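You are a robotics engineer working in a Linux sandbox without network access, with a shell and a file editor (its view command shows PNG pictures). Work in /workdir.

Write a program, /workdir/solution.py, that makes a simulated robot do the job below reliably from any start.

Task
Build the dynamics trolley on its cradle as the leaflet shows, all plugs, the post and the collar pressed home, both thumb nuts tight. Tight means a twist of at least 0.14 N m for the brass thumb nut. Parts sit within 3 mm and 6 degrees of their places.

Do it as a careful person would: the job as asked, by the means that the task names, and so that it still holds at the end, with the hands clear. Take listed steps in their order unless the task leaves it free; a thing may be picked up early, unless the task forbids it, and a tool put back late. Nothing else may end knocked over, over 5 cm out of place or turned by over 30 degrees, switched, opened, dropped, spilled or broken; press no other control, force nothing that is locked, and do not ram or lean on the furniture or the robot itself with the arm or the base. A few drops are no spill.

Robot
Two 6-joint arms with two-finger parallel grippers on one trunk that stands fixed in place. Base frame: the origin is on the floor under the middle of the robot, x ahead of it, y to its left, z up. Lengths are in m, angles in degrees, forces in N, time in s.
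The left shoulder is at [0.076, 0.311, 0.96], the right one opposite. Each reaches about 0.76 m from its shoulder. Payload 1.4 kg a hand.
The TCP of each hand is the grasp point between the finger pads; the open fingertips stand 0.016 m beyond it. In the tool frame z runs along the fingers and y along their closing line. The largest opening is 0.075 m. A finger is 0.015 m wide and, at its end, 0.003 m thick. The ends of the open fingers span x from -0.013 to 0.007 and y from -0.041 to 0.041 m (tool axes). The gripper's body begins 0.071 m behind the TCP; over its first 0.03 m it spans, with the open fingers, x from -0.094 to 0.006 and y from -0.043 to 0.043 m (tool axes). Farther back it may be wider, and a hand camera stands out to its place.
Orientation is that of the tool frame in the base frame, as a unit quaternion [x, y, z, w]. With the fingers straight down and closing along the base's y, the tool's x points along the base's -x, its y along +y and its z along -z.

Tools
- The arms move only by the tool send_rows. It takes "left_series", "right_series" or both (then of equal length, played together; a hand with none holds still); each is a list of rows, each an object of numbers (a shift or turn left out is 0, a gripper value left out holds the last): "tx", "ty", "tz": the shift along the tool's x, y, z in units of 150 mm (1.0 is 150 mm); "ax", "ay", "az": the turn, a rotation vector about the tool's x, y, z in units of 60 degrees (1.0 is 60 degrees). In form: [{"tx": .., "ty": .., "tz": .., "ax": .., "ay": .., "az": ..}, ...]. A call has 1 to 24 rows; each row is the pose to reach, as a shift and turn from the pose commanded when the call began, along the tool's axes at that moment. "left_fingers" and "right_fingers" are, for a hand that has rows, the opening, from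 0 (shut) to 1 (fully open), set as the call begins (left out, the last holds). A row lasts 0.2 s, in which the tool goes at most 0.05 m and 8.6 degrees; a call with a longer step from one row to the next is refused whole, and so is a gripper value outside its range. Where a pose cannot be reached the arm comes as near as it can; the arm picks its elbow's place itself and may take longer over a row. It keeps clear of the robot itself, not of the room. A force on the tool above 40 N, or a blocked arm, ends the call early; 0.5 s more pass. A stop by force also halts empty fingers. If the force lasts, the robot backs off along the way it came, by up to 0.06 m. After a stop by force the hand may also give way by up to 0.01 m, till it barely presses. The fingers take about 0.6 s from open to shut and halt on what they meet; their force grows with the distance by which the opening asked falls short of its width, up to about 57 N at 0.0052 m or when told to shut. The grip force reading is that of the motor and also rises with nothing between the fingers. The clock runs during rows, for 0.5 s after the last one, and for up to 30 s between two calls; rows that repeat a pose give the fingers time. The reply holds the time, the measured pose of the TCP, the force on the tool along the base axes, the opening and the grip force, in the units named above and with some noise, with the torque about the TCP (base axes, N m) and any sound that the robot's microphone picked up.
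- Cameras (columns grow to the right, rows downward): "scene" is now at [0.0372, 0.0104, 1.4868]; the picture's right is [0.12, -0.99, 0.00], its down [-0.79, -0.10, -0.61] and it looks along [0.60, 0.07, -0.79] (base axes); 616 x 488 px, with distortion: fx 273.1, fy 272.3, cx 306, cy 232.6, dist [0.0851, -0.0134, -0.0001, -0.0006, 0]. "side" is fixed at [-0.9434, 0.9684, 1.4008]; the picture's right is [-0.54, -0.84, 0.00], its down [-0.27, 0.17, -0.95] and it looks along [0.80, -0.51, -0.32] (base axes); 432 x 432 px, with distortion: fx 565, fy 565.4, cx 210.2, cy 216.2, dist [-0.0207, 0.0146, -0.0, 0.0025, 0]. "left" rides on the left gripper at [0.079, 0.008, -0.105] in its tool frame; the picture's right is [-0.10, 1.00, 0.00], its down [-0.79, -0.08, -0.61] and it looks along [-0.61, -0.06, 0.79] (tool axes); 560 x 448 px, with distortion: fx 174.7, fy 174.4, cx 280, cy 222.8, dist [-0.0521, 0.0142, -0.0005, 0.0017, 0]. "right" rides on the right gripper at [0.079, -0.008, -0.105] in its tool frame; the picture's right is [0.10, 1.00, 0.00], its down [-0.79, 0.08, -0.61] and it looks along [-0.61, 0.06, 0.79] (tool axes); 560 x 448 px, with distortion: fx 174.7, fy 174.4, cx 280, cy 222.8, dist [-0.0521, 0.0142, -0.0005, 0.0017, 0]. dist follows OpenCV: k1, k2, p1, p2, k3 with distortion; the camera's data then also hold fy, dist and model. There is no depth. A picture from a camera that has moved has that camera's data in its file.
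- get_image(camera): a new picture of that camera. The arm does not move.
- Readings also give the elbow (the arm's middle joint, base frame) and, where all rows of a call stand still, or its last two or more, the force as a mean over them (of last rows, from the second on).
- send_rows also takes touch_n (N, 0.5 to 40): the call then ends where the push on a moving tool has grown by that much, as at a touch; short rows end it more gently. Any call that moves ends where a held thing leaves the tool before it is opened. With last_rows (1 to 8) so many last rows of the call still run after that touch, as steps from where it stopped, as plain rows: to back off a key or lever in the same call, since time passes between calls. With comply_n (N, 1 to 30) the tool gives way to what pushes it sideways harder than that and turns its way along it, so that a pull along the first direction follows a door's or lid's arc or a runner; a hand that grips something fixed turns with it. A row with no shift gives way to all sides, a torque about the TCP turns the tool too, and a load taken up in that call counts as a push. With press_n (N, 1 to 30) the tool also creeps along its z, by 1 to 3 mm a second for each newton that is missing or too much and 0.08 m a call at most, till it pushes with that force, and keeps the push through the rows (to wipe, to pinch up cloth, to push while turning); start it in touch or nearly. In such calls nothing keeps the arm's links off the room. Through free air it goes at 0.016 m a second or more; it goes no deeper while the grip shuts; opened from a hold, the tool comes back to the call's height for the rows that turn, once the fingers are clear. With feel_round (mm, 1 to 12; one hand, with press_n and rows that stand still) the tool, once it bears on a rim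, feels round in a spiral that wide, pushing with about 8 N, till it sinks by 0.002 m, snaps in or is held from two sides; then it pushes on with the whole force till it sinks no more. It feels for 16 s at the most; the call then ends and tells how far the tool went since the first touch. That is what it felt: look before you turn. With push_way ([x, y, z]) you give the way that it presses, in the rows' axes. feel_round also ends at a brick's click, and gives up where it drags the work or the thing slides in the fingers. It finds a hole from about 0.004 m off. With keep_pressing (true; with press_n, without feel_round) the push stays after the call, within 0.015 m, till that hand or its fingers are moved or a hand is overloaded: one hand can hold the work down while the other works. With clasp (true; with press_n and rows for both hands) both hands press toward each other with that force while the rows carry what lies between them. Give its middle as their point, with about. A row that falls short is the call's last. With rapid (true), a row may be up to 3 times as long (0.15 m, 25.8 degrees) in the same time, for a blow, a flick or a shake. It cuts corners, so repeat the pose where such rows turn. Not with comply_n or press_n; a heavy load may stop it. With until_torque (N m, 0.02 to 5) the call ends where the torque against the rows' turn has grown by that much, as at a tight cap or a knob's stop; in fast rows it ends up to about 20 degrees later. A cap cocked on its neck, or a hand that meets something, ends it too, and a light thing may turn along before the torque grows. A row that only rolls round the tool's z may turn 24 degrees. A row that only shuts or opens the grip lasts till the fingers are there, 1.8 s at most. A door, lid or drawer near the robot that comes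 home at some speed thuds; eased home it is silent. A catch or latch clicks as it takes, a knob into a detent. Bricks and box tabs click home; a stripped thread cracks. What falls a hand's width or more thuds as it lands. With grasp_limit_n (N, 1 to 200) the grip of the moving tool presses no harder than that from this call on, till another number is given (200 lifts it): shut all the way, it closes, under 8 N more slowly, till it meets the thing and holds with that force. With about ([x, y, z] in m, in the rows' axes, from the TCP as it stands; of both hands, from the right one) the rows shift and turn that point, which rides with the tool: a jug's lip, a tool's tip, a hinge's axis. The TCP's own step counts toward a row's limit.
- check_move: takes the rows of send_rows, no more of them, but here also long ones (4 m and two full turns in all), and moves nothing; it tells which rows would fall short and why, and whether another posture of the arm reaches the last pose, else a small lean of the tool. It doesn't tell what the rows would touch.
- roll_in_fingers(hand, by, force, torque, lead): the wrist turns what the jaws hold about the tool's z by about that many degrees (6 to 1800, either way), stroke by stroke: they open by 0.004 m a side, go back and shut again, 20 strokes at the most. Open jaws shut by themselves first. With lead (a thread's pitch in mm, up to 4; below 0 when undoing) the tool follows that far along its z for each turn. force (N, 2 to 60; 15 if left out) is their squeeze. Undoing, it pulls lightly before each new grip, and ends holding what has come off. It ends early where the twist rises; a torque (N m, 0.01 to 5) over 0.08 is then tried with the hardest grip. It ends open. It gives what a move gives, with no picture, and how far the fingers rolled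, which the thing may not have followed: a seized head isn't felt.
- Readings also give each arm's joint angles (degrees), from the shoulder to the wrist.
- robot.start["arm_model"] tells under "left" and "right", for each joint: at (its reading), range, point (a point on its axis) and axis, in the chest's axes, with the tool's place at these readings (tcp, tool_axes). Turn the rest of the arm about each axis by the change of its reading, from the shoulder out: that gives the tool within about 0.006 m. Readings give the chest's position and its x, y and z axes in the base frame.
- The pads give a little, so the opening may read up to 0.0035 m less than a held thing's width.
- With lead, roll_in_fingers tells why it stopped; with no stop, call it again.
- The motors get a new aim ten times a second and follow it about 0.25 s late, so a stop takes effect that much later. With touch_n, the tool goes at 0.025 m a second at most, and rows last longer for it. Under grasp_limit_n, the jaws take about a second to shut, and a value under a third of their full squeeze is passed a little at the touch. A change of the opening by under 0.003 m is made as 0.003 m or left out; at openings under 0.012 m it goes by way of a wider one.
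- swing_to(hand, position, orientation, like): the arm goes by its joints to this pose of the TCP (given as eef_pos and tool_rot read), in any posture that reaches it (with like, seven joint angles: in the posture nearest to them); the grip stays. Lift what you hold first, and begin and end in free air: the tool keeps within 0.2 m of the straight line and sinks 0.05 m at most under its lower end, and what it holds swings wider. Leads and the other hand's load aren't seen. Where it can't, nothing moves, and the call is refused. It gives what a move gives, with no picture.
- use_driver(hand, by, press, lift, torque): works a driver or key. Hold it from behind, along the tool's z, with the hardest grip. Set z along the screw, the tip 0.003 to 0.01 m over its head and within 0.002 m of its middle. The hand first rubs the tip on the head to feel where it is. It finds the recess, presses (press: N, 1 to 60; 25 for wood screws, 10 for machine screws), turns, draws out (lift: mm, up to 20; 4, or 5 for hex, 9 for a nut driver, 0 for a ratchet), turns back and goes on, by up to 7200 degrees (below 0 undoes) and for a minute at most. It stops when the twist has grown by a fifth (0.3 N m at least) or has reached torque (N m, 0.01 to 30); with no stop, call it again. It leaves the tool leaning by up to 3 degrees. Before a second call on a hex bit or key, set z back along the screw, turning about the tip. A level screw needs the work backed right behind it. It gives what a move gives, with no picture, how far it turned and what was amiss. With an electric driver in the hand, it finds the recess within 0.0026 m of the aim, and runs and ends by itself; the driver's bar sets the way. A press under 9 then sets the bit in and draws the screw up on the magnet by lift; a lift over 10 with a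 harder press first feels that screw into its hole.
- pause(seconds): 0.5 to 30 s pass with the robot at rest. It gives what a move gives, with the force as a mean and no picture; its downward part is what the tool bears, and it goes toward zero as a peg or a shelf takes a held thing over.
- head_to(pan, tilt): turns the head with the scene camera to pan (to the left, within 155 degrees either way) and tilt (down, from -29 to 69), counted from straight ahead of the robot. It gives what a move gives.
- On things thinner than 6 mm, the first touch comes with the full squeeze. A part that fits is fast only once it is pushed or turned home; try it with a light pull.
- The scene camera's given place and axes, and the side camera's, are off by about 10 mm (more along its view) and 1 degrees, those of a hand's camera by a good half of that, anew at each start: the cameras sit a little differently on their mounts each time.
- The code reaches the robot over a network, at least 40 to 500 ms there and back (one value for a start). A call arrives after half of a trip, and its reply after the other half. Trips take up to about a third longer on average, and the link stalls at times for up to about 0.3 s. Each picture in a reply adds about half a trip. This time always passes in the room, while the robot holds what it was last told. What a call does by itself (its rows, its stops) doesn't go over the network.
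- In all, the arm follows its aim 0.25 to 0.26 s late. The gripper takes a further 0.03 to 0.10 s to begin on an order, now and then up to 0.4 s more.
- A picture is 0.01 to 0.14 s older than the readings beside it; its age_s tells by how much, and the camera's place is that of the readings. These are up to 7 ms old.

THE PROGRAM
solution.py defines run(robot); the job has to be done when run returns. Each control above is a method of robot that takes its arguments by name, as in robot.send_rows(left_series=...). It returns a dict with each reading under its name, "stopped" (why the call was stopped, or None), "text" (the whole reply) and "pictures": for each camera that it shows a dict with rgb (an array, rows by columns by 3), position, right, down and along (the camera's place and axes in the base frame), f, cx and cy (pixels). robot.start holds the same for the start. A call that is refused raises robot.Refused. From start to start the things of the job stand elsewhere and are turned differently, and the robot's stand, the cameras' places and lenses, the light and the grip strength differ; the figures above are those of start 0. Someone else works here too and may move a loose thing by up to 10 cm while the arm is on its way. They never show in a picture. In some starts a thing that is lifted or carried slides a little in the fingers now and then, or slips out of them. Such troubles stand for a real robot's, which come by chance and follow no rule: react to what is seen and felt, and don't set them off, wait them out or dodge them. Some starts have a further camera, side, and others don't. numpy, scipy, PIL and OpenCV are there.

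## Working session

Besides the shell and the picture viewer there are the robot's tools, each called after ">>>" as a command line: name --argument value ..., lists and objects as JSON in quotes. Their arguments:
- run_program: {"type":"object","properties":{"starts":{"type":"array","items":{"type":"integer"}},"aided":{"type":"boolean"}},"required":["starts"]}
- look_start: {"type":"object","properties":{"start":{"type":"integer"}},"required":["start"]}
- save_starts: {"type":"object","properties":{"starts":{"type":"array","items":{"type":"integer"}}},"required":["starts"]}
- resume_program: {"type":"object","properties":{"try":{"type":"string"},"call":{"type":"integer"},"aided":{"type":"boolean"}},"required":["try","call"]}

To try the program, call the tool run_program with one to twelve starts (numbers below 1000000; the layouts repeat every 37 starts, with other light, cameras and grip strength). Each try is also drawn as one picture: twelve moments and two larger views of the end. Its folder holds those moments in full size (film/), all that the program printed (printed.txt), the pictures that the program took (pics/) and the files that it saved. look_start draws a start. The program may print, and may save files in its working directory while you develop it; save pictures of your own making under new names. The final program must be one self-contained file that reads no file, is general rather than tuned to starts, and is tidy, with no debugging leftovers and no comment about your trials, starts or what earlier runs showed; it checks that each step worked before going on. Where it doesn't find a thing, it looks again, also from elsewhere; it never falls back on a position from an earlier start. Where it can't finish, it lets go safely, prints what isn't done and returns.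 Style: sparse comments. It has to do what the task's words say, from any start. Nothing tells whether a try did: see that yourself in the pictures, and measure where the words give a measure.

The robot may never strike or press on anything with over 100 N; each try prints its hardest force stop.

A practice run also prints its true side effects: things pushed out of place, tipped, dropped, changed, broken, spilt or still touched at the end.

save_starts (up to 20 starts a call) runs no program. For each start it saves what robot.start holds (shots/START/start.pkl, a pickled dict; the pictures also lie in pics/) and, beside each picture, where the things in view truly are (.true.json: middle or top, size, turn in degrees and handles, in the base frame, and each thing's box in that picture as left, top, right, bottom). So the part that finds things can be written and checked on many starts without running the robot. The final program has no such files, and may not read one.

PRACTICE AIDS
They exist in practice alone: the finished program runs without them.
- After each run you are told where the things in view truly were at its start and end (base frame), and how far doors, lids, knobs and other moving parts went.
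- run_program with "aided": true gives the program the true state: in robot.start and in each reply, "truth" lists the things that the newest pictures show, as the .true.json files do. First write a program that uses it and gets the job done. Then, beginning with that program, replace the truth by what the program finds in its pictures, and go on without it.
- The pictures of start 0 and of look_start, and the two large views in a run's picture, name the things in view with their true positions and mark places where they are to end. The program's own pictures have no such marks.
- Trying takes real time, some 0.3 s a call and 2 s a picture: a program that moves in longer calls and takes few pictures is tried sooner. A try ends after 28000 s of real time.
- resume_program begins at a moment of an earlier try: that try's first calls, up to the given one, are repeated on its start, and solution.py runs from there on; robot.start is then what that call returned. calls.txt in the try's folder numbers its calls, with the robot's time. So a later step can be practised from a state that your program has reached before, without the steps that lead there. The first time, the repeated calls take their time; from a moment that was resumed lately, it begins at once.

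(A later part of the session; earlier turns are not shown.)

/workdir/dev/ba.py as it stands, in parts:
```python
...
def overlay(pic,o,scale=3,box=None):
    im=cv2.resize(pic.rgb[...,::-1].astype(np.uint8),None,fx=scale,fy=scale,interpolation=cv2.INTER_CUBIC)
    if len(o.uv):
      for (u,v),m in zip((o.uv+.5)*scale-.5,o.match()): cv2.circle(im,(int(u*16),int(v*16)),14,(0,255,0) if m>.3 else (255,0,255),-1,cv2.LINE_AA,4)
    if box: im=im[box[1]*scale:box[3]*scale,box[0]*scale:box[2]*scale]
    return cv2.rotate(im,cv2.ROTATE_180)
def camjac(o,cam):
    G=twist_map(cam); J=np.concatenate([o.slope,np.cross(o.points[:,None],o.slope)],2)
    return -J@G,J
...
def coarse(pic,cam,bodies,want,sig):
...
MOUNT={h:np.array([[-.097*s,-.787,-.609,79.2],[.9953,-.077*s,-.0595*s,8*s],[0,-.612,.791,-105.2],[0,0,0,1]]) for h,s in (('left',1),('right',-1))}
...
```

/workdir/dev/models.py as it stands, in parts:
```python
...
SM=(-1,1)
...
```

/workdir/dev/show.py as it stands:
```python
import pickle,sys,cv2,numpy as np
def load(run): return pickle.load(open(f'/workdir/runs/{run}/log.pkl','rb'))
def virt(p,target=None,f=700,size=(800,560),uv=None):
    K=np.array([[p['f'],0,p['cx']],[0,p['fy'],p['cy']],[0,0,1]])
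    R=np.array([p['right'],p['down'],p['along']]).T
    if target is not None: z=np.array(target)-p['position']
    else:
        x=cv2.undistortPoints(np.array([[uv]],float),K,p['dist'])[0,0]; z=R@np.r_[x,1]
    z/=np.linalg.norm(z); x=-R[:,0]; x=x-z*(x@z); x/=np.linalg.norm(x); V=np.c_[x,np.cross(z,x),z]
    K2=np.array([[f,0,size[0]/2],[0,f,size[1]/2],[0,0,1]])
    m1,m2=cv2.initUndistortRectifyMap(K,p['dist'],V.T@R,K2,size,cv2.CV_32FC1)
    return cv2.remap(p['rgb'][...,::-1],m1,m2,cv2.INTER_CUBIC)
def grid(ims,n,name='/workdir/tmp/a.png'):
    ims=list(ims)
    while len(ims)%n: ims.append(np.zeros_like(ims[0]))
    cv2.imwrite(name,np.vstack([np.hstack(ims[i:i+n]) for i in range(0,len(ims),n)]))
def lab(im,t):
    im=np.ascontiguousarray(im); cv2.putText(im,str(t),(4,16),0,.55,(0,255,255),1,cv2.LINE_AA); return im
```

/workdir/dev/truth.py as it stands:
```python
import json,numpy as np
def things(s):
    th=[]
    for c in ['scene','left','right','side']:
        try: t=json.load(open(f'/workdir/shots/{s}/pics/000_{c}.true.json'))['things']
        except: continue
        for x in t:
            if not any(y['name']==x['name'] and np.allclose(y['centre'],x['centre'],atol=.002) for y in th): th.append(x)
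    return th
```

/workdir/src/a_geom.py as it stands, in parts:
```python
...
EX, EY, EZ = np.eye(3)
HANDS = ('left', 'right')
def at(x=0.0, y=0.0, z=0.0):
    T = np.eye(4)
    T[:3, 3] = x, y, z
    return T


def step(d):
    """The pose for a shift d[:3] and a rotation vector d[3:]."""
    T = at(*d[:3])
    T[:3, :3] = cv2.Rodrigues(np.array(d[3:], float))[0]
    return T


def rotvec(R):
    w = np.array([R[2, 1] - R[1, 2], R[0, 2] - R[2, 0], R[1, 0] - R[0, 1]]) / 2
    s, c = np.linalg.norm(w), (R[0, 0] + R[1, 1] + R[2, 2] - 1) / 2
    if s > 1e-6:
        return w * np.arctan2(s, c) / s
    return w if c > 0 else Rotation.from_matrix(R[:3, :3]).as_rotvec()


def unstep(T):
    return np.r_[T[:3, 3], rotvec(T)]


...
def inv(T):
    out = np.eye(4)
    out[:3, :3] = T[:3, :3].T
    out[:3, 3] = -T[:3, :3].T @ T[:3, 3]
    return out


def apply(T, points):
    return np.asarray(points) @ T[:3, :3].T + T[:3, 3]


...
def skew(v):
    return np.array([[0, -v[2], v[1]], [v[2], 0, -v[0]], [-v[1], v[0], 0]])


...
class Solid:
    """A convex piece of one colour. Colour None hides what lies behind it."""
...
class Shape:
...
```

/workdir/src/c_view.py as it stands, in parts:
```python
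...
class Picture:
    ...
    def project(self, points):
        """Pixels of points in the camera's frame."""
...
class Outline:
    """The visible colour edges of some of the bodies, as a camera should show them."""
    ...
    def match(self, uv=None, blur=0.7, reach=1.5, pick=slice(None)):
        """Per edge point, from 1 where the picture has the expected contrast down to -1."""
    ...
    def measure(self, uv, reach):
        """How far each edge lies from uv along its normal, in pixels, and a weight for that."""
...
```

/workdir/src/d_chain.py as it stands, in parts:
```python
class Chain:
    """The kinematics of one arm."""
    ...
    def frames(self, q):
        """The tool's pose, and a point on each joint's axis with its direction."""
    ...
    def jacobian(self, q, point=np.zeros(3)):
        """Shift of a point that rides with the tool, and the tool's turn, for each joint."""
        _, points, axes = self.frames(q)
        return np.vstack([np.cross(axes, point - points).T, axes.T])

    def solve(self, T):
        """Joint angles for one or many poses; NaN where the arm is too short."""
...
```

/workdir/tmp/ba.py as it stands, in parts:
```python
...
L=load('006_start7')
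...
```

```bash
cd /workdir
cat > tmp/id5.py <<'E'
import sys; sys.path.insert(0,'/workdir/dev')
from ba import *
exec(open('src/d_chain.py').read())
np.set_printoptions(precision=2,suppress=True,linewidth=190)
P,B,V=pickle.load(open('tmp/ba1.pkl','rb')); L=load('006_start7'); d=pickle.load(open('shots/7/start.pkl','rb'))
def load_t(c,q):
    T,p,a=c.frames(q); coms=[(p[1]+p[2])/2,(p[2]+p[3])/2,(p[3]+p[4])/2,p[5],apply(T,[-30,0,-85])]; ms=[1.5,1.,.4,.35,.75]
    return np.array([sum(m*np.cross(x-p[j],-EZ*9.81)@a[j] for x,m in list(zip(coms,ms))[max(j-1,0):]) for j in range(6)])/1000
D={}
for i,h,pic,cam in V:
    c=Chain(d['arm_model'][h],np.array([0,0,.96])); r=L[i]['read']
    T=at(*np.array(r[h+'_eef_pos'])*1000); T[:3,:3]=Rotation.from_quat(r[h+'_tool_rot']).as_matrix(); q=c.solve(T)
    st=Picture(pic).stated
    D.setdefault(h,[]).append((i,c,q,st,cam,load_t(c,q),inv(T)@st))
for h,S in D.items():
    print(h,np.mean([s[6] for s in S],0).round(4).tolist(),np.std([s[6][:3,3] for s in S],0))
    for feats in (1,2,3):
        A=[];y=[]
        for i,c,q,st,cam,tau,_ in S:
            J=c.jacobian(q,st[:3,3]); R=st[:3,:3]; Z=np.zeros((3,3))
            G=np.vstack([np.c_[np.eye(3),-skew(st[:3,3]-[400,0,760])],np.c_[Z,np.eye(3)]])
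            A.append(np.c_[J*np.radians(1),np.block([[R*3,Z],[Z,R*.01]]),G*[10,10,2,.002,.002,.02],J*tau*[0,.003,.003,.01,.01,.01]*(feats>1),J*np.tanh(tau/.1)*np.radians(.7)*(feats>2)])
            y.append(np.r_[cam[:3,3]-st[:3,3],rotvec(cam[:3,:3]@R.T)])
        W=np.tile([1,1,1,200,200,200.],len(S)); A=np.vstack(A); y=np.concatenate(y)
        x=np.linalg.solve((A*W[:,None]**2).T@A+np.eye(A.shape[1])*.3,A.T@(W**2*y)); res=(y-A@x).reshape(-1,6)*[1,1,1,57.3,57.3,57.3]
        print(feats,res.std(0)); print('   ',x.reshape(-1,6))
    for s,r in zip(S,res): print(s[0],np.degrees(s[2]).round(0),s[5],np.degrees(np.linalg.solve(s[1].jacobian(s[2],s[3][:3,3]),r/[1,1,1,57.3,57.3,57.3])))
E
python3 tmp/id5.py
```

```text
left [[-0.0966, -0.7874, -0.6089, 79.1117], [0.9953, -0.0762, -0.0593, 7.5337], [0.0003, -0.6118, 0.791, -104.9237], [0.0, 0.0, 0.0, 1.0]] [0.24 0.21 0.27]
1 [1.32 0.86 0.8  0.15 0.32 0.2 ]
    [[ 0.18  0.21  0.63 -6.65  0.04  1.13]
 [ 0.02 -1.38  1.15  0.33  0.36 -0.48]
 [-1.29  0.08  2.34  3.96 -4.57  0.51]
 [ 0.    0.    0.    0.    0.    0.  ]
 [ 0.    0.    0.    0.    0.    0.  ]]
2 [1.29 0.9  0.74 0.13 0.25 0.2 ]
    [[ 0.21 -1.14  0.84 -6.27  0.15  1.13]
 [ 0.04 -1.55  1.25  0.21  0.39 -0.45]
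 [-1.26  0.02  1.32  2.88 -3.65  0.5 ]
 [ 0.    0.58 -0.41  0.67  0.58  0.06]
 [ 0.    0.    0.    0.    0.    0.  ]]
3 [1.27 0.91 0.75 0.13 0.25 0.2 ]
    [[ 0.21 -0.79  0.53 -6.17  0.16  1.13]
 [ 0.05 -1.53  1.27  0.17  0.4  -0.45]
 [-1.26  0.02  1.22  2.87 -3.61  0.5 ]
 [ 0.    0.59 -0.35  0.8   0.15  0.06]
 [ 0.   -0.56  0.37 -0.17  0.12  0.7 ]]
0 [34. 45. 60. 75. 90. 34.] [ 0.   10.84  4.94 -0.01  0.06 -0.  ] [ 0.2   0.24 -0.26  0.07 -0.09 -0.12]
1 [25. 41. 84. 48. 94. 25.] [ 0.   10.32  4.83  0.2  -0.    0.  ] [ 0.19 -0.37  0.47 -0.15  0.05  0.1 ]
2 [33. 46. 71. 54. 95. 32.] [ 0.   11.13  5.07  0.26 -0.01 -0.  ] [ 0.1  -0.6   0.88 -0.41  0.1   0.08]
3 [39. 59. 47. 65. 96. 38.] [ 0.   12.4   5.21  0.26 -0.01 -0.  ] [-0.16  2.15 -3.53  1.58 -0.25 -0.52]
4 [ 41.  50.  72.  32. 112.  36.] [ 0.   11.86  5.41  0.71 -0.19  0.  ] [ 0.01  0.01 -0.11  0.21  0.16  0.06]
5 [ 35.  40.  89.  22. 110.  30.] [ 0.   10.65  5.22  0.77 -0.17  0.  ] [ 0.22 -0.09 -0.01  0.09  0.18  0.02]
6 [ 27.  33. 102.  15. 106.  23.] [ 0.    9.58  5.05  0.82 -0.13  0.  ] [ 0.23 -0.12  0.06 -0.02  0.22  0.08]
7 [ 33.  24. 134. -32. 118.  19.] [ 0.    7.61  4.14  1.27 -0.18  0.  ] [-0.05 -0.04  0.26 -0.58  0.05 -0.22]
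8 [ 42.  29. 124. -25. 125.  24.] [ 0.    8.56  4.53  1.24 -0.23 -0.  ] [-0.1  -0.06  0.2  -0.41 -0.11 -0.21]
9 [ 49.  36. 108. -14. 130.  30.] [ 0.    9.9   4.93  1.15 -0.28 -0.  ] [ 0.03 -0.01  0.18 -0.44  0.16 -0.26]
10 [ 29.  29. 101.  23.  76. -26.] [0.   9.23 5.17 0.73 0.12 0.  ] [ 0.14 -0.41  0.83 -0.89  0.16  0.03]
11 [ 17.  30. 103.  29.  48. -66.] [0.   9.04 4.79 0.49 0.39 0.  ] [ 0.06  0.08 -0.16  0.15  0.05  0.09]
12 [ 32.  38.  87.  33.  60. -53.] [ 0.   10.44  5.22  0.61  0.26  0.  ] [-0.01  0.1  -0.17  0.15  0.12  0.02]
13 [-9. 21. 92. 66. 90. -9.] [ 0.    7.93  4.87 -0.01 -0.02  0.  ] [-0.17 -0.42  0.62 -0.49 -0.04 -0.11]
14 [-14.  43.  78.  50.  88. -13.] [ 0.   10.72  4.97  0.24  0.    0.  ] [ 0.32  0.15 -0.21 -0.09  0.23  0.22]
15 [-3. 43. 81. 47. 89. -3.] [ 0.   10.59  4.85  0.22  0.01 -0.  ] [-0.03  0.43 -0.86  0.74 -0.35 -0.38]
16 [-18.  27. 118. -13.  77. -11.] [ 0.    8.75  4.86  1.19  0.1  -0.  ] [ 0.23  0.27 -1.11  1.57  0.33  0.02]
17 [-13.  27. 112.   5.  54. -39.] [0.   8.82 4.97 0.93 0.3  0.  ] [-0.33  0.11 -0.09 -0.06 -0.25  0.03]
18 [-22.  12. 124.  10.  77. -19.] [ 0.    6.81  5.07  0.9   0.11 -0.  ] [-0.25  0.09 -0.29  0.47 -0.43 -0.32]
19 [-18.  18. 114.  48.  89. -18.] [ 0.    6.99  4.35 -0.01 -0.03 -0.  ] [-0.45  0.05 -0.11  0.17 -0.18 -0.22]
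20 [ -1.  -2. 136.  30. 115.  55.] [ 0.    4.49  4.74  0.47 -0.22  0.  ] [-0.08 -0.18  0.53 -0.38 -0.11  0.17]
21 [ 12.  22. 116.  41.  90.  13.] [0.   7.21 4.08 0.   0.02 0.  ] [-0.17 -0.14  0.21 -0.17  0.08  0.15]
22 [ 16.  17. 129.  30. 109.  75.] [ 0.    6.23  3.83  0.17 -0.14  0.  ] [ 0.    0.09 -0.26  0.54 -0.17  0.26]
23 [ 18.  13. 135.  31.  91.  19.] [ 0.    5.43  3.5  -0.01  0.03  0.  ] [-0.05  0.15 -0.16  0.12  0.07  0.37]
24 [ 11.   2. 150.  -7.  72. -23.] [ 0.    4.5   4.27  0.94  0.15 -0.  ] [-0.08  0.    0.05  0.06 -0.11 -0.05]
right [[0.0988, -0.7872, -0.6087, 78.6722], [0.9951, 0.0773, 0.0616, -8.2217], [-0.0014, -0.6118, 0.791, -105.1047], [0.0, 0.0, 0.0, 1.0]] [0.49 0.36 0.34]
1 [0.62 0.61 0.39 0.11 0.18 0.12]
    [[-0.54  0.02  0.33  1.11 -0.93 -3.36]
 [-1.48 -0.04 -0.79 -1.05  1.04 -0.97]
 [ 1.2  -0.03 -0.08 -0.66 -1.19  0.12]
 [ 0.    0.    0.    0.    0.    0.  ]
 [ 0.    0.    0.    0.    0.    0.  ]]
2 [0.57 0.59 0.39 0.12 0.16 0.12]
    [[-0.54 -0.32  0.29  1.19 -0.91 -3.36]
 [-1.47 -0.21 -0.73 -1.    1.05 -0.99]
 [ 1.22 -0.01 -0.18 -0.46 -1.16  0.13]
 [ 0.    0.15 -0.02  0.38 -0.31 -0.01]
 [ 0.    0.    0.    0.    0.    0.  ]]
3 [0.52 0.58 0.41 0.11 0.16 0.12]
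    [[-0.54 -0.28  0.13  1.31 -0.89 -3.37]
 [-1.48 -0.18 -0.71 -1.04  1.06 -0.97]
 [ 1.22 -0.01 -0.38 -0.41 -1.17  0.12]
 [ 0.    0.19  0.07  0.52  0.06 -0.01]
 [ 0.   -0.2   0.09 -0.14 -0.06 -0.14]]
29 [ 7. 17. 99. 65. 90.  6.] [ 0.    7.24  4.8  -0.04  0.01 -0.  ] [-0.06 -0.67  0.84 -0.72  0.05  0.02]
30 [ 22.  15. 122.  44.  90.  21.] [ 0.    6.23  4.11 -0.05  0.04 -0.  ] [ 0.09  0.18 -0.2   0.23  0.25  0.23]
31 [  8.  11. 127.  43.  90.   8.] [ 0.    5.68  4.04 -0.06  0.02 -0.  ] [ 0.05  0.24 -0.28  0.29 -0.09 -0.09]
32 [ -9.  11. 127.  43.  90.  -9.] [ 0.    5.67  4.05 -0.05 -0.02 -0.  ] [ 0.17 -0.03  0.02 -0.   -0.01  0.15]
33 [ -7.  29. 101.  44.  90.  -7.] [ 0.    8.61  4.57  0.14 -0.01  0.  ] [-0.22  0.06 -0.16  0.1  -0.04 -0.13]
34 [  5.  29. 101.  44.  90.   5.] [ 0.    8.62  4.57  0.13  0.01 -0.  ] [-0.07 -0.   -0.05  0.04 -0.07 -0.08]
35 [16. 31. 97. 46. 91. 16.] [ 0.    9.    4.65  0.14  0.02 -0.  ] [-0.01 -0.01 -0.09  0.14  0.09  0.04]
36 [ 21.  13. 136. -10. 104.  16.] [ 0.    6.43  4.59  1.07 -0.11  0.  ] [ 0.01 -0.02  0.21 -0.3   0.16  0.12]
37 [  7.   9. 140. -13.  96.   6.] [ 0.    5.91  4.58  1.12 -0.04  0.  ] [ 0.16 -0.05  0.06  0.01  0.05  0.09]
38 [ -9.   9. 141. -13.  84.  -6.] [0.   5.85 4.55 1.13 0.04 0.  ] [ 0.05  0.06 -0.06  0.07 -0.04  0.06]
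39 [  5.  16. 129. -14.  93.   3.] [ 0.    7.28  5.02  1.25 -0.02  0.  ] [-0.24 -0.07 -0.    0.01 -0.29 -0.04]
40 [ 4. 43. 71. 60. 91.  3.] [ 0.   10.8   5.02  0.15 -0.    0.  ] [ 0.09  0.19 -0.29  0.11 -0.05 -0.15]
41 [ 16.  30.  97.  50. 124.  84.] [ 0.    8.91  4.73  0.16 -0.32 -0.  ] [-0.03  0.06 -0.01  0.08 -0.09  0.15]
42 [ 12.  19. 113.  27.  62. -51.] [0.   7.74 4.99 0.61 0.25 0.  ] [ 0.11 -0.09  0.18 -0.19 -0.04 -0.06]
43 [ -4.  20. 111.  38.  57. -71.] [0.   7.61 4.78 0.36 0.3  0.  ] [ 0.02  0.06 -0.01 -0.01 -0.1  -0.09]
44 [ 33.  31.  97.  23.  61. -40.] [ 0.    9.58  5.3   0.78  0.25 -0.  ] [-0.04  0.08 -0.12  0.29  0.05 -0.23]
45 [ -1.  -7. 141.  33.  58. -67.] [0.   3.7  4.67 0.4  0.3  0.  ] [ 0.06 -0.09 -0.06  0.24  0.13  0.02]
```

```bash
cd /workdir; python3 -c "
import sys; sys.path.insert(0,'dev')
from show import *
L=load('007_start7')
ims=[]
for i in range(4,16):
    x=L[i]; o='left' if x['hand']=='right' else 'right'
    r=x['read']; 
    from scipy.spatial.transform import Rotation as R
    t=np.array(r[o+'_eef_pos'])+R.from_quat(r[o+'_tool_rot']).apply([-.01,0,-.08])
    ims.append(lab(virt(x['pic'],t,260,(400,330)),'%d %s'%(i,x['hand'])))
grid(ims,4)
p=L[4]['pic']; print(p['position'].tolist(),p['right'].tolist())
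"
```

```text
[0.3377, -0.1947, 0.9853] [-0.9919, 0.1108, -0.0606]
```

View /workdir/tmp/a.png

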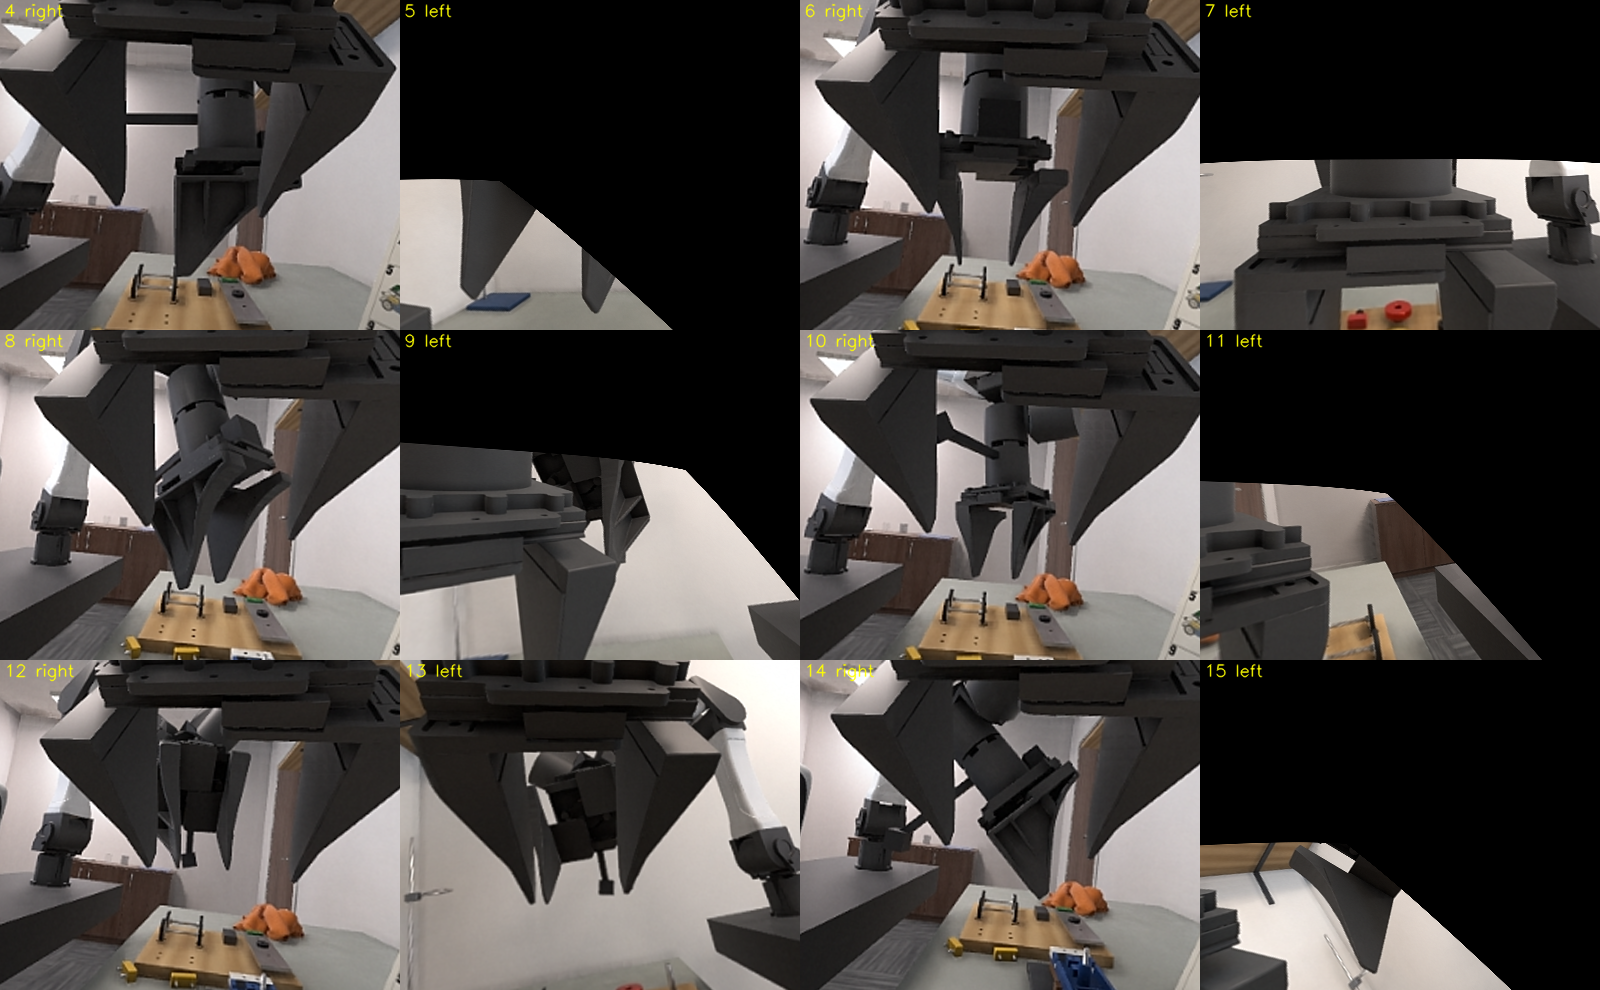

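```bash
cd /workdir; cat > tmp/fing.py <<'E'
import sys; sys.path.insert(0,'/workdir/dev')
from ba import *
from scipy.optimize import least_squares
np.set_printoptions(precision=2,suppress=True,linewidth=190)
S=[]
for s in range(37):
    d=pickle.load(open(f'shots/{s}/start.pkl','rb'))
    for h in HANDS:
        T=at(*np.array(d[h+'_eef_pos'])*1000); T[:3,:3]=Rotation.from_quat(d[h+'_tool_rot']).as_matrix(); p=Picture(d['pictures'][h])
        S.append([h,p,inv(T)@p.stated,d[h+'_opening']*1000])
for h in HANDS:
    m=np.array([s[2] for s in S if s[0]==h]); print(m.mean(0).round(4).tolist(),m[:,:3,3].std(0),m[:,:3,:3].std(0).max()*57)
L=load('007_start7'); ims=[]
for x in L[:4]:
    h=x['hand']; p=Picture(x['pic']); w=x['read'][h+'_opening']*1000; print(h,w)
    im=cv2.resize(np.clip(p.rgb[...,::-1]*1.5,0,255).astype(np.uint8),None,fx=3,fy=3,interpolation=cv2.INTER_CUBIC)
    for sg in SM:
        for z,t,b in ((16,2.5,-5),(6,4.5,-15),(-4,7,-25),(-24,13,-44),(-54,27,-80)):
            for pt in ((6,sg*w/2,z),(6,sg*(w/2+t),z),(b,sg*w/2,z)):
                u,v=(p.project(apply(inv(MOUNT[h]),pt))+.5)*3-.5; cv2.circle(im,(int(u),int(v)),2,(0,255,0),-1)
    ims.append(cv2.rotate(im[180*3:340*3,150*3:410*3],cv2.ROTATE_180))
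grid(ims,2)
pickle.dump([(s[0],s[2],s[3]) for s in S],open('tmp/mounts.pkl','wb'))
E
python3 tmp/fing.py
```

```text
[[-0.0971, -0.787, -0.6093, 79.2199], [0.9953, -0.0766, -0.0597, 7.7855], [0.0003, -0.6122, 0.7907, -104.9947], [0.0, 0.0, 0.0, 1.0]] [0.63 0.43 0.56] 0.07482010416808563
[[0.0973, -0.7868, -0.6094, 78.9093], [0.9953, 0.0771, 0.0594, -7.7308], [0.0003, -0.6123, 0.7906, -104.9699], [0.0, 0.0, 0.0, 1.0]] [1.42 0.74 1.42] 0.07784006726480269
left 75.0
left 44.900000000000006
left 23.0
left 0.0
```

View /workdir/tmp/a.png

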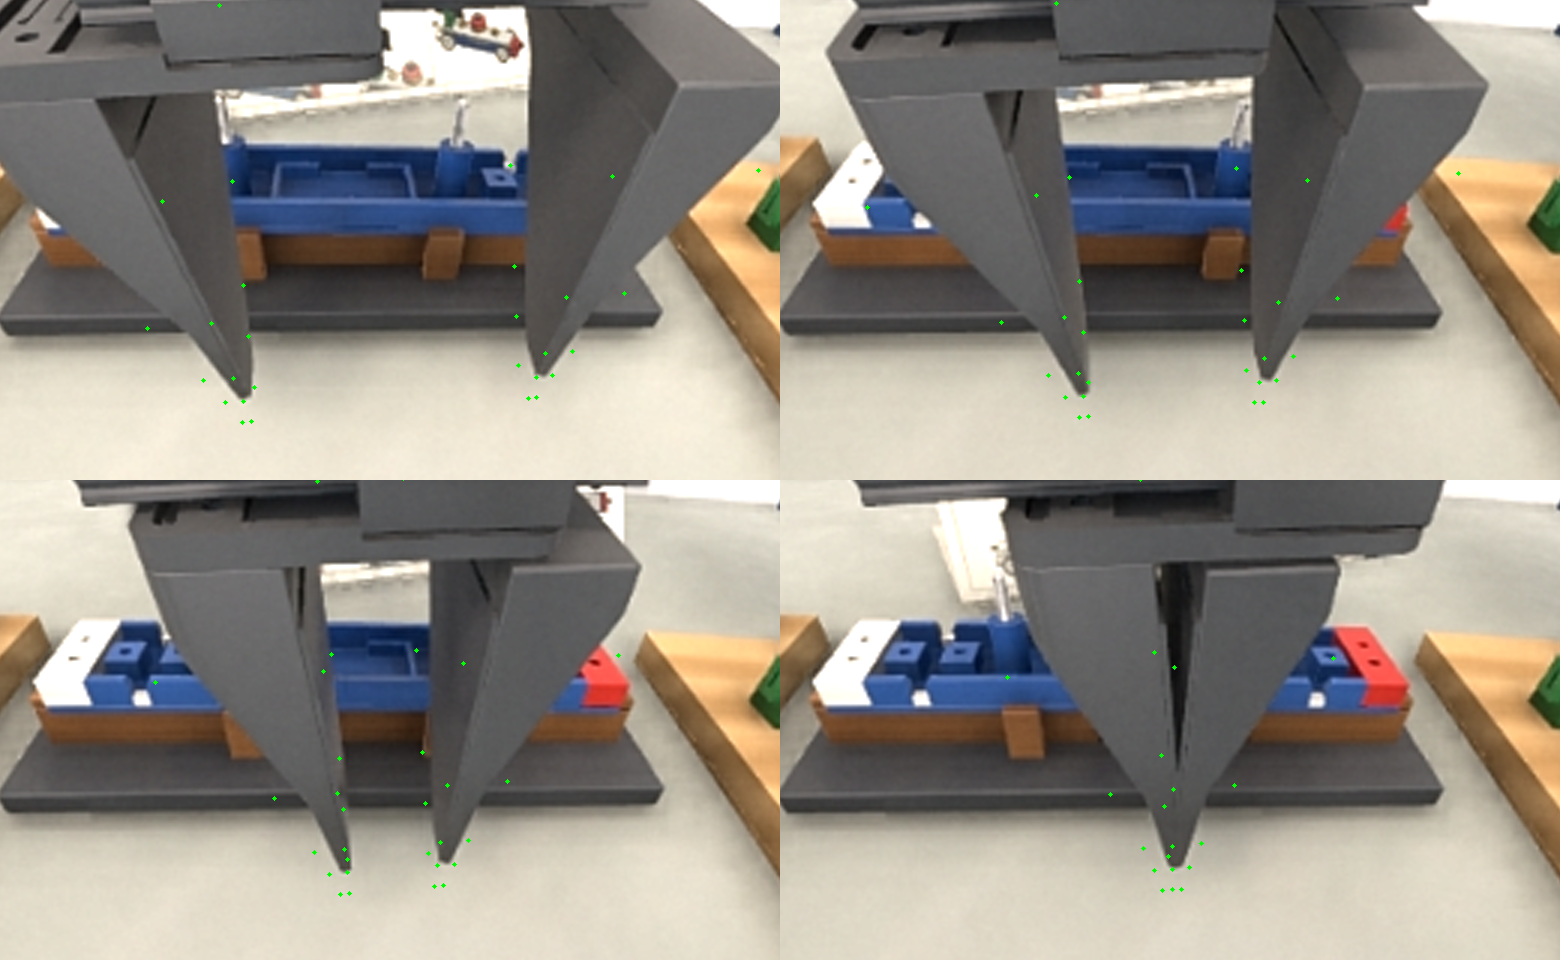

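```bash
cd /workdir; cat > tmp/fing2.py <<'E'
exec(open('tmp/fing.py').read().split("L=load")[0])
for h in HANDS: print(h,np.array([s[2][:3,3] for s in S if s[0]==h])[:14].T)
ims=[]
for h in HANDS:
    A=np.array([s[1].rgb for s in S if s[0]==h]); med=np.median(A,0)
    im=cv2.resize(np.clip(med[...,::-1]*1.5,0,255).astype(np.uint8),None,fx=3,fy=3,interpolation=cv2.INTER_CUBIC); p=S[0][1]; w=75
    for sg in SM:
        for z,t,b in ((16,2.5,-5),(6,4.5,-15),(-4,7,-25),(-24,13,-44),(-54,27,-80)):
            for pt in ((6,sg*w/2,z),(6,sg*(w/2+t),z),(b,sg*w/2,z)):
                u,v=(p.project(apply(inv(MOUNT[h]),pt))+.5)*3-.5; cv2.circle(im,(int(u),int(v)),2,(0,255,0),-1)
    ims.append(cv2.rotate(im[180*3:340*3,150*3:410*3],cv2.ROTATE_180))
for k in (2,4,6,9):
    ims.append(cv2.rotate(cv2.resize(np.clip(S[k][1].rgb[...,::-1]*1.5,0,255).astype(np.uint8),None,fx=3,fy=3)[180*3:340*3,150*3:410*3],cv2.ROTATE_180))
grid(ims,2); cv2.imwrite('tmp/a.png',cv2.resize(cv2.imread('tmp/a.png'),None,fx=.75,fy=.75,interpolation=cv2.INTER_AREA))
E
python3 tmp/fing2.py | tail -6
```

```text
left [[  79.3    79.19   78.97   79.66   79.29   79.66   79.42   79.61   79.64   78.85   78.72   79.24   79.52   78.74]
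 [   7.75    8.01    6.96    7.54    8.07    7.76    8.02    7.59    8.8     7.42    7.76    7.21    7.54    7.44]
 [-105.38 -105.33 -104.95 -105.07 -105.07 -104.98 -105.03 -105.13 -105.3  -104.85 -105.01 -105.23 -105.23 -105.33]]
right [[  78.77   78.95   78.     79.16   79.63   79.35   80.1    78.43   80.37   78.6    74.22   78.47   79.44   78.35]
 [  -8.54   -7.3    -8.02   -9.02   -8.25   -8.28   -8.04   -8.41   -7.74   -8.48   -6.44   -8.03   -8.6    -7.57]
 [-105.3  -103.16 -105.53 -105.52 -105.17 -105.68 -105.68 -105.2  -105.88 -105.41  -99.47 -105.42 -105.36 -105.03]]
```

View /workdir/tmp/a.png

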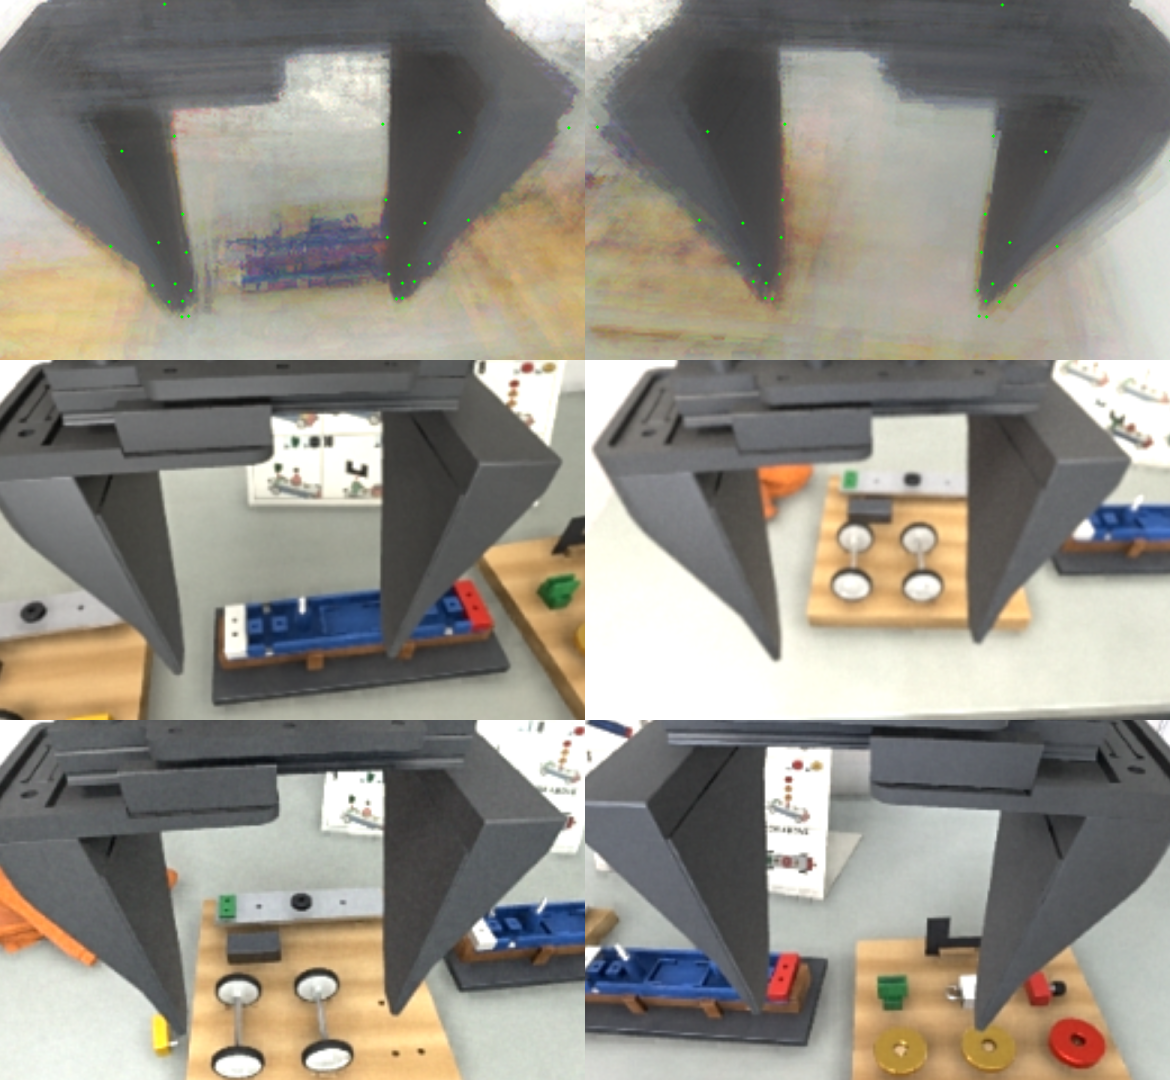

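```bash
cd /workdir; cat > tmp/fing3.py <<'E'
exec(open('tmp/fing.py').read().split("for h in HANDS:\n    m=")[0])
for x in load('007_start7')[:4]: S.append([x['hand'],Picture(x['pic']),None,x['read'][x['hand']+'_opening']*1000])
grp=list(range(74))+[14]*4
MOUNT={h:np.array([[-.0972*s,-.7869,-.6094,79.2],[.9953,-.0768*s,-.0595*s,7.8*s],[0,-.6123,.7906,-105.1],[0,0,0,1]]) for h,s in (('left',1),('right',-1))}
# z, front, back, inner, outer
F0=np.array([[16,5.5,-5,0,2.5],[6,6,-15,0,4.5],[-4,6,-25,0,7],[-16,6,-37,0,10.5],[-30,6,-50,0,16],[-56,6,-85,0,28]],float); F=F0.copy()
def shape(F,w):
    so=[]
    for s in SM:
        for k in range(len(F)-1):
            so.append(Solid([(x,s*(w/2+y),z) for z,f,b,i,o in F[k:k+2] for x,y in ((f,i),(f,o),(b,i),(b,i+.6*(o-i)))],FINGER if k<4 else None))
    return Shape(*so)
BACK=Shape(box(2000,2000,(200,210),(150,140,125),drawn=False))
cams=[MOUNT[S[g][0]].copy() for g in range(74)]
def corners(F,w): return np.array([(x,s*(w/2+y),z) for s in SM for k in range(len(F)-1) for z,f,b,i,o in F[k:k+2] for x,y in ((f,i),(f,o),(b,i),(b,i+.6*(o-i)))])
for it,reach in enumerate((4,3,2,2,2,2)):
    N=74*6+F.size; H=np.zeros((N,N)); g=np.zeros(N); ms=[]; rs=[]; sh={}
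    dV=[(corners(F+np.eye(F.size)[j].reshape(F.shape),0)-corners(F,0)) for j in range(F.size)]
    for (h,pic,_,w),k in zip(S,grp):
        w=round(w,1); M=sh.setdefault(w,None) or shape(F,w); sh[w]=M; bod=[(M,np.eye(4)),(BACK,np.eye(4))]
        if it==0 and w>70: cams[k]=coarse(pic,cams[k],bod,[0],[3.5,3.5,3.5,.01,.01,.01])[0]
        o=Outline(pic,cams[k],bod,[0]); off,wt=o.measure(o.uv,reach); ms.append(o.match().mean())
        J=np.zeros((len(off),N)); J[:,k*6:k*6+6]=np.einsum('ni,nij->nj',o.normal,camjac(o,cams[k])[0]); nw=np.einsum('ni,nij->nj',o.normal,o.slope)
        for j,d in enumerate(dV): J[:,444+j]=(nw*(d[M.ends[o.index,0]]*(1-M.share[o.index])+d[M.ends[o.index,1]]*M.share[o.index])).sum(1)
        wt=wt/(1+(off/(reach/3))**2)*(4 if w<70 else 1); H+=J.T@(J*wt[:,None])*2; g+=J.T@(wt*off)*2; rs.append(np.sqrt((wt*off**2).sum()/wt.sum()))
    pr=np.r_[np.tile([1/3.5**2]*3+[1/.01**2]*3,74),np.tile([1e6,3,.3,3,.5],len(F))]; cur=np.r_[np.concatenate([unstep(inv(MOUNT[S[k][0]])@cams[k]) for k in range(74)]),(F-F0).ravel()]
    d=np.linalg.solve(H+np.diag(pr),g-pr*cur)
    for k in range(74): cams[k]=cams[k]@step(d[k*6:k*6+6])
    F+=d[444:].reshape(F.shape); print(it,np.mean(ms),np.median(rs))
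print(F); E=cur[:444].reshape(-1,6)*[1,1,1,57,57,57]; print(E[::2].mean(0),E[1::2].mean(0),E.std(0),np.abs(E).max(0))
ims=[]
for k in (2,9,14,75,76,77):
    h,pic,_,w=S[k]; o=Outline(pic,cams[grp[k]],[(shape(F,w),np.eye(4)),(BACK,np.eye(4))],[0]); ims.append(overlay(pic,o,3,(190,185,370,300)))
grid(ims,3)
E
python3 tmp/fing3.py
```

```text
0 0.64244974 0.8967381450377743
1 0.69116074 0.35032619036198365
2 0.6899269 0.20673007652031838
3 0.68588406 0.18933599333784099
4 0.6840413 0.1861016659573587
5 0.68390316 0.18763555717466235
[[ 16.     5.76  -4.73  -0.26   2.39]
 [  6.     6.26 -15.64  -0.06   3.93]
 [ -4.     4.87 -23.7    0.22   6.54]
 [-16.     6.59 -35.42   1.17   8.41]
 [-30.     5.98 -46.93   1.76  15.09]
 [-56.     6.   -85.     0.    28.  ]]
[ 0.21  0.06  1.02  0.02  0.08 -0.09] [ 0.34 -0.65  0.44  0.06  0.06  0.07] [2.63 3.32 6.65 0.26 0.23 0.34] [ 6.87  8.16 16.18  0.76  0.65  1.01]
```

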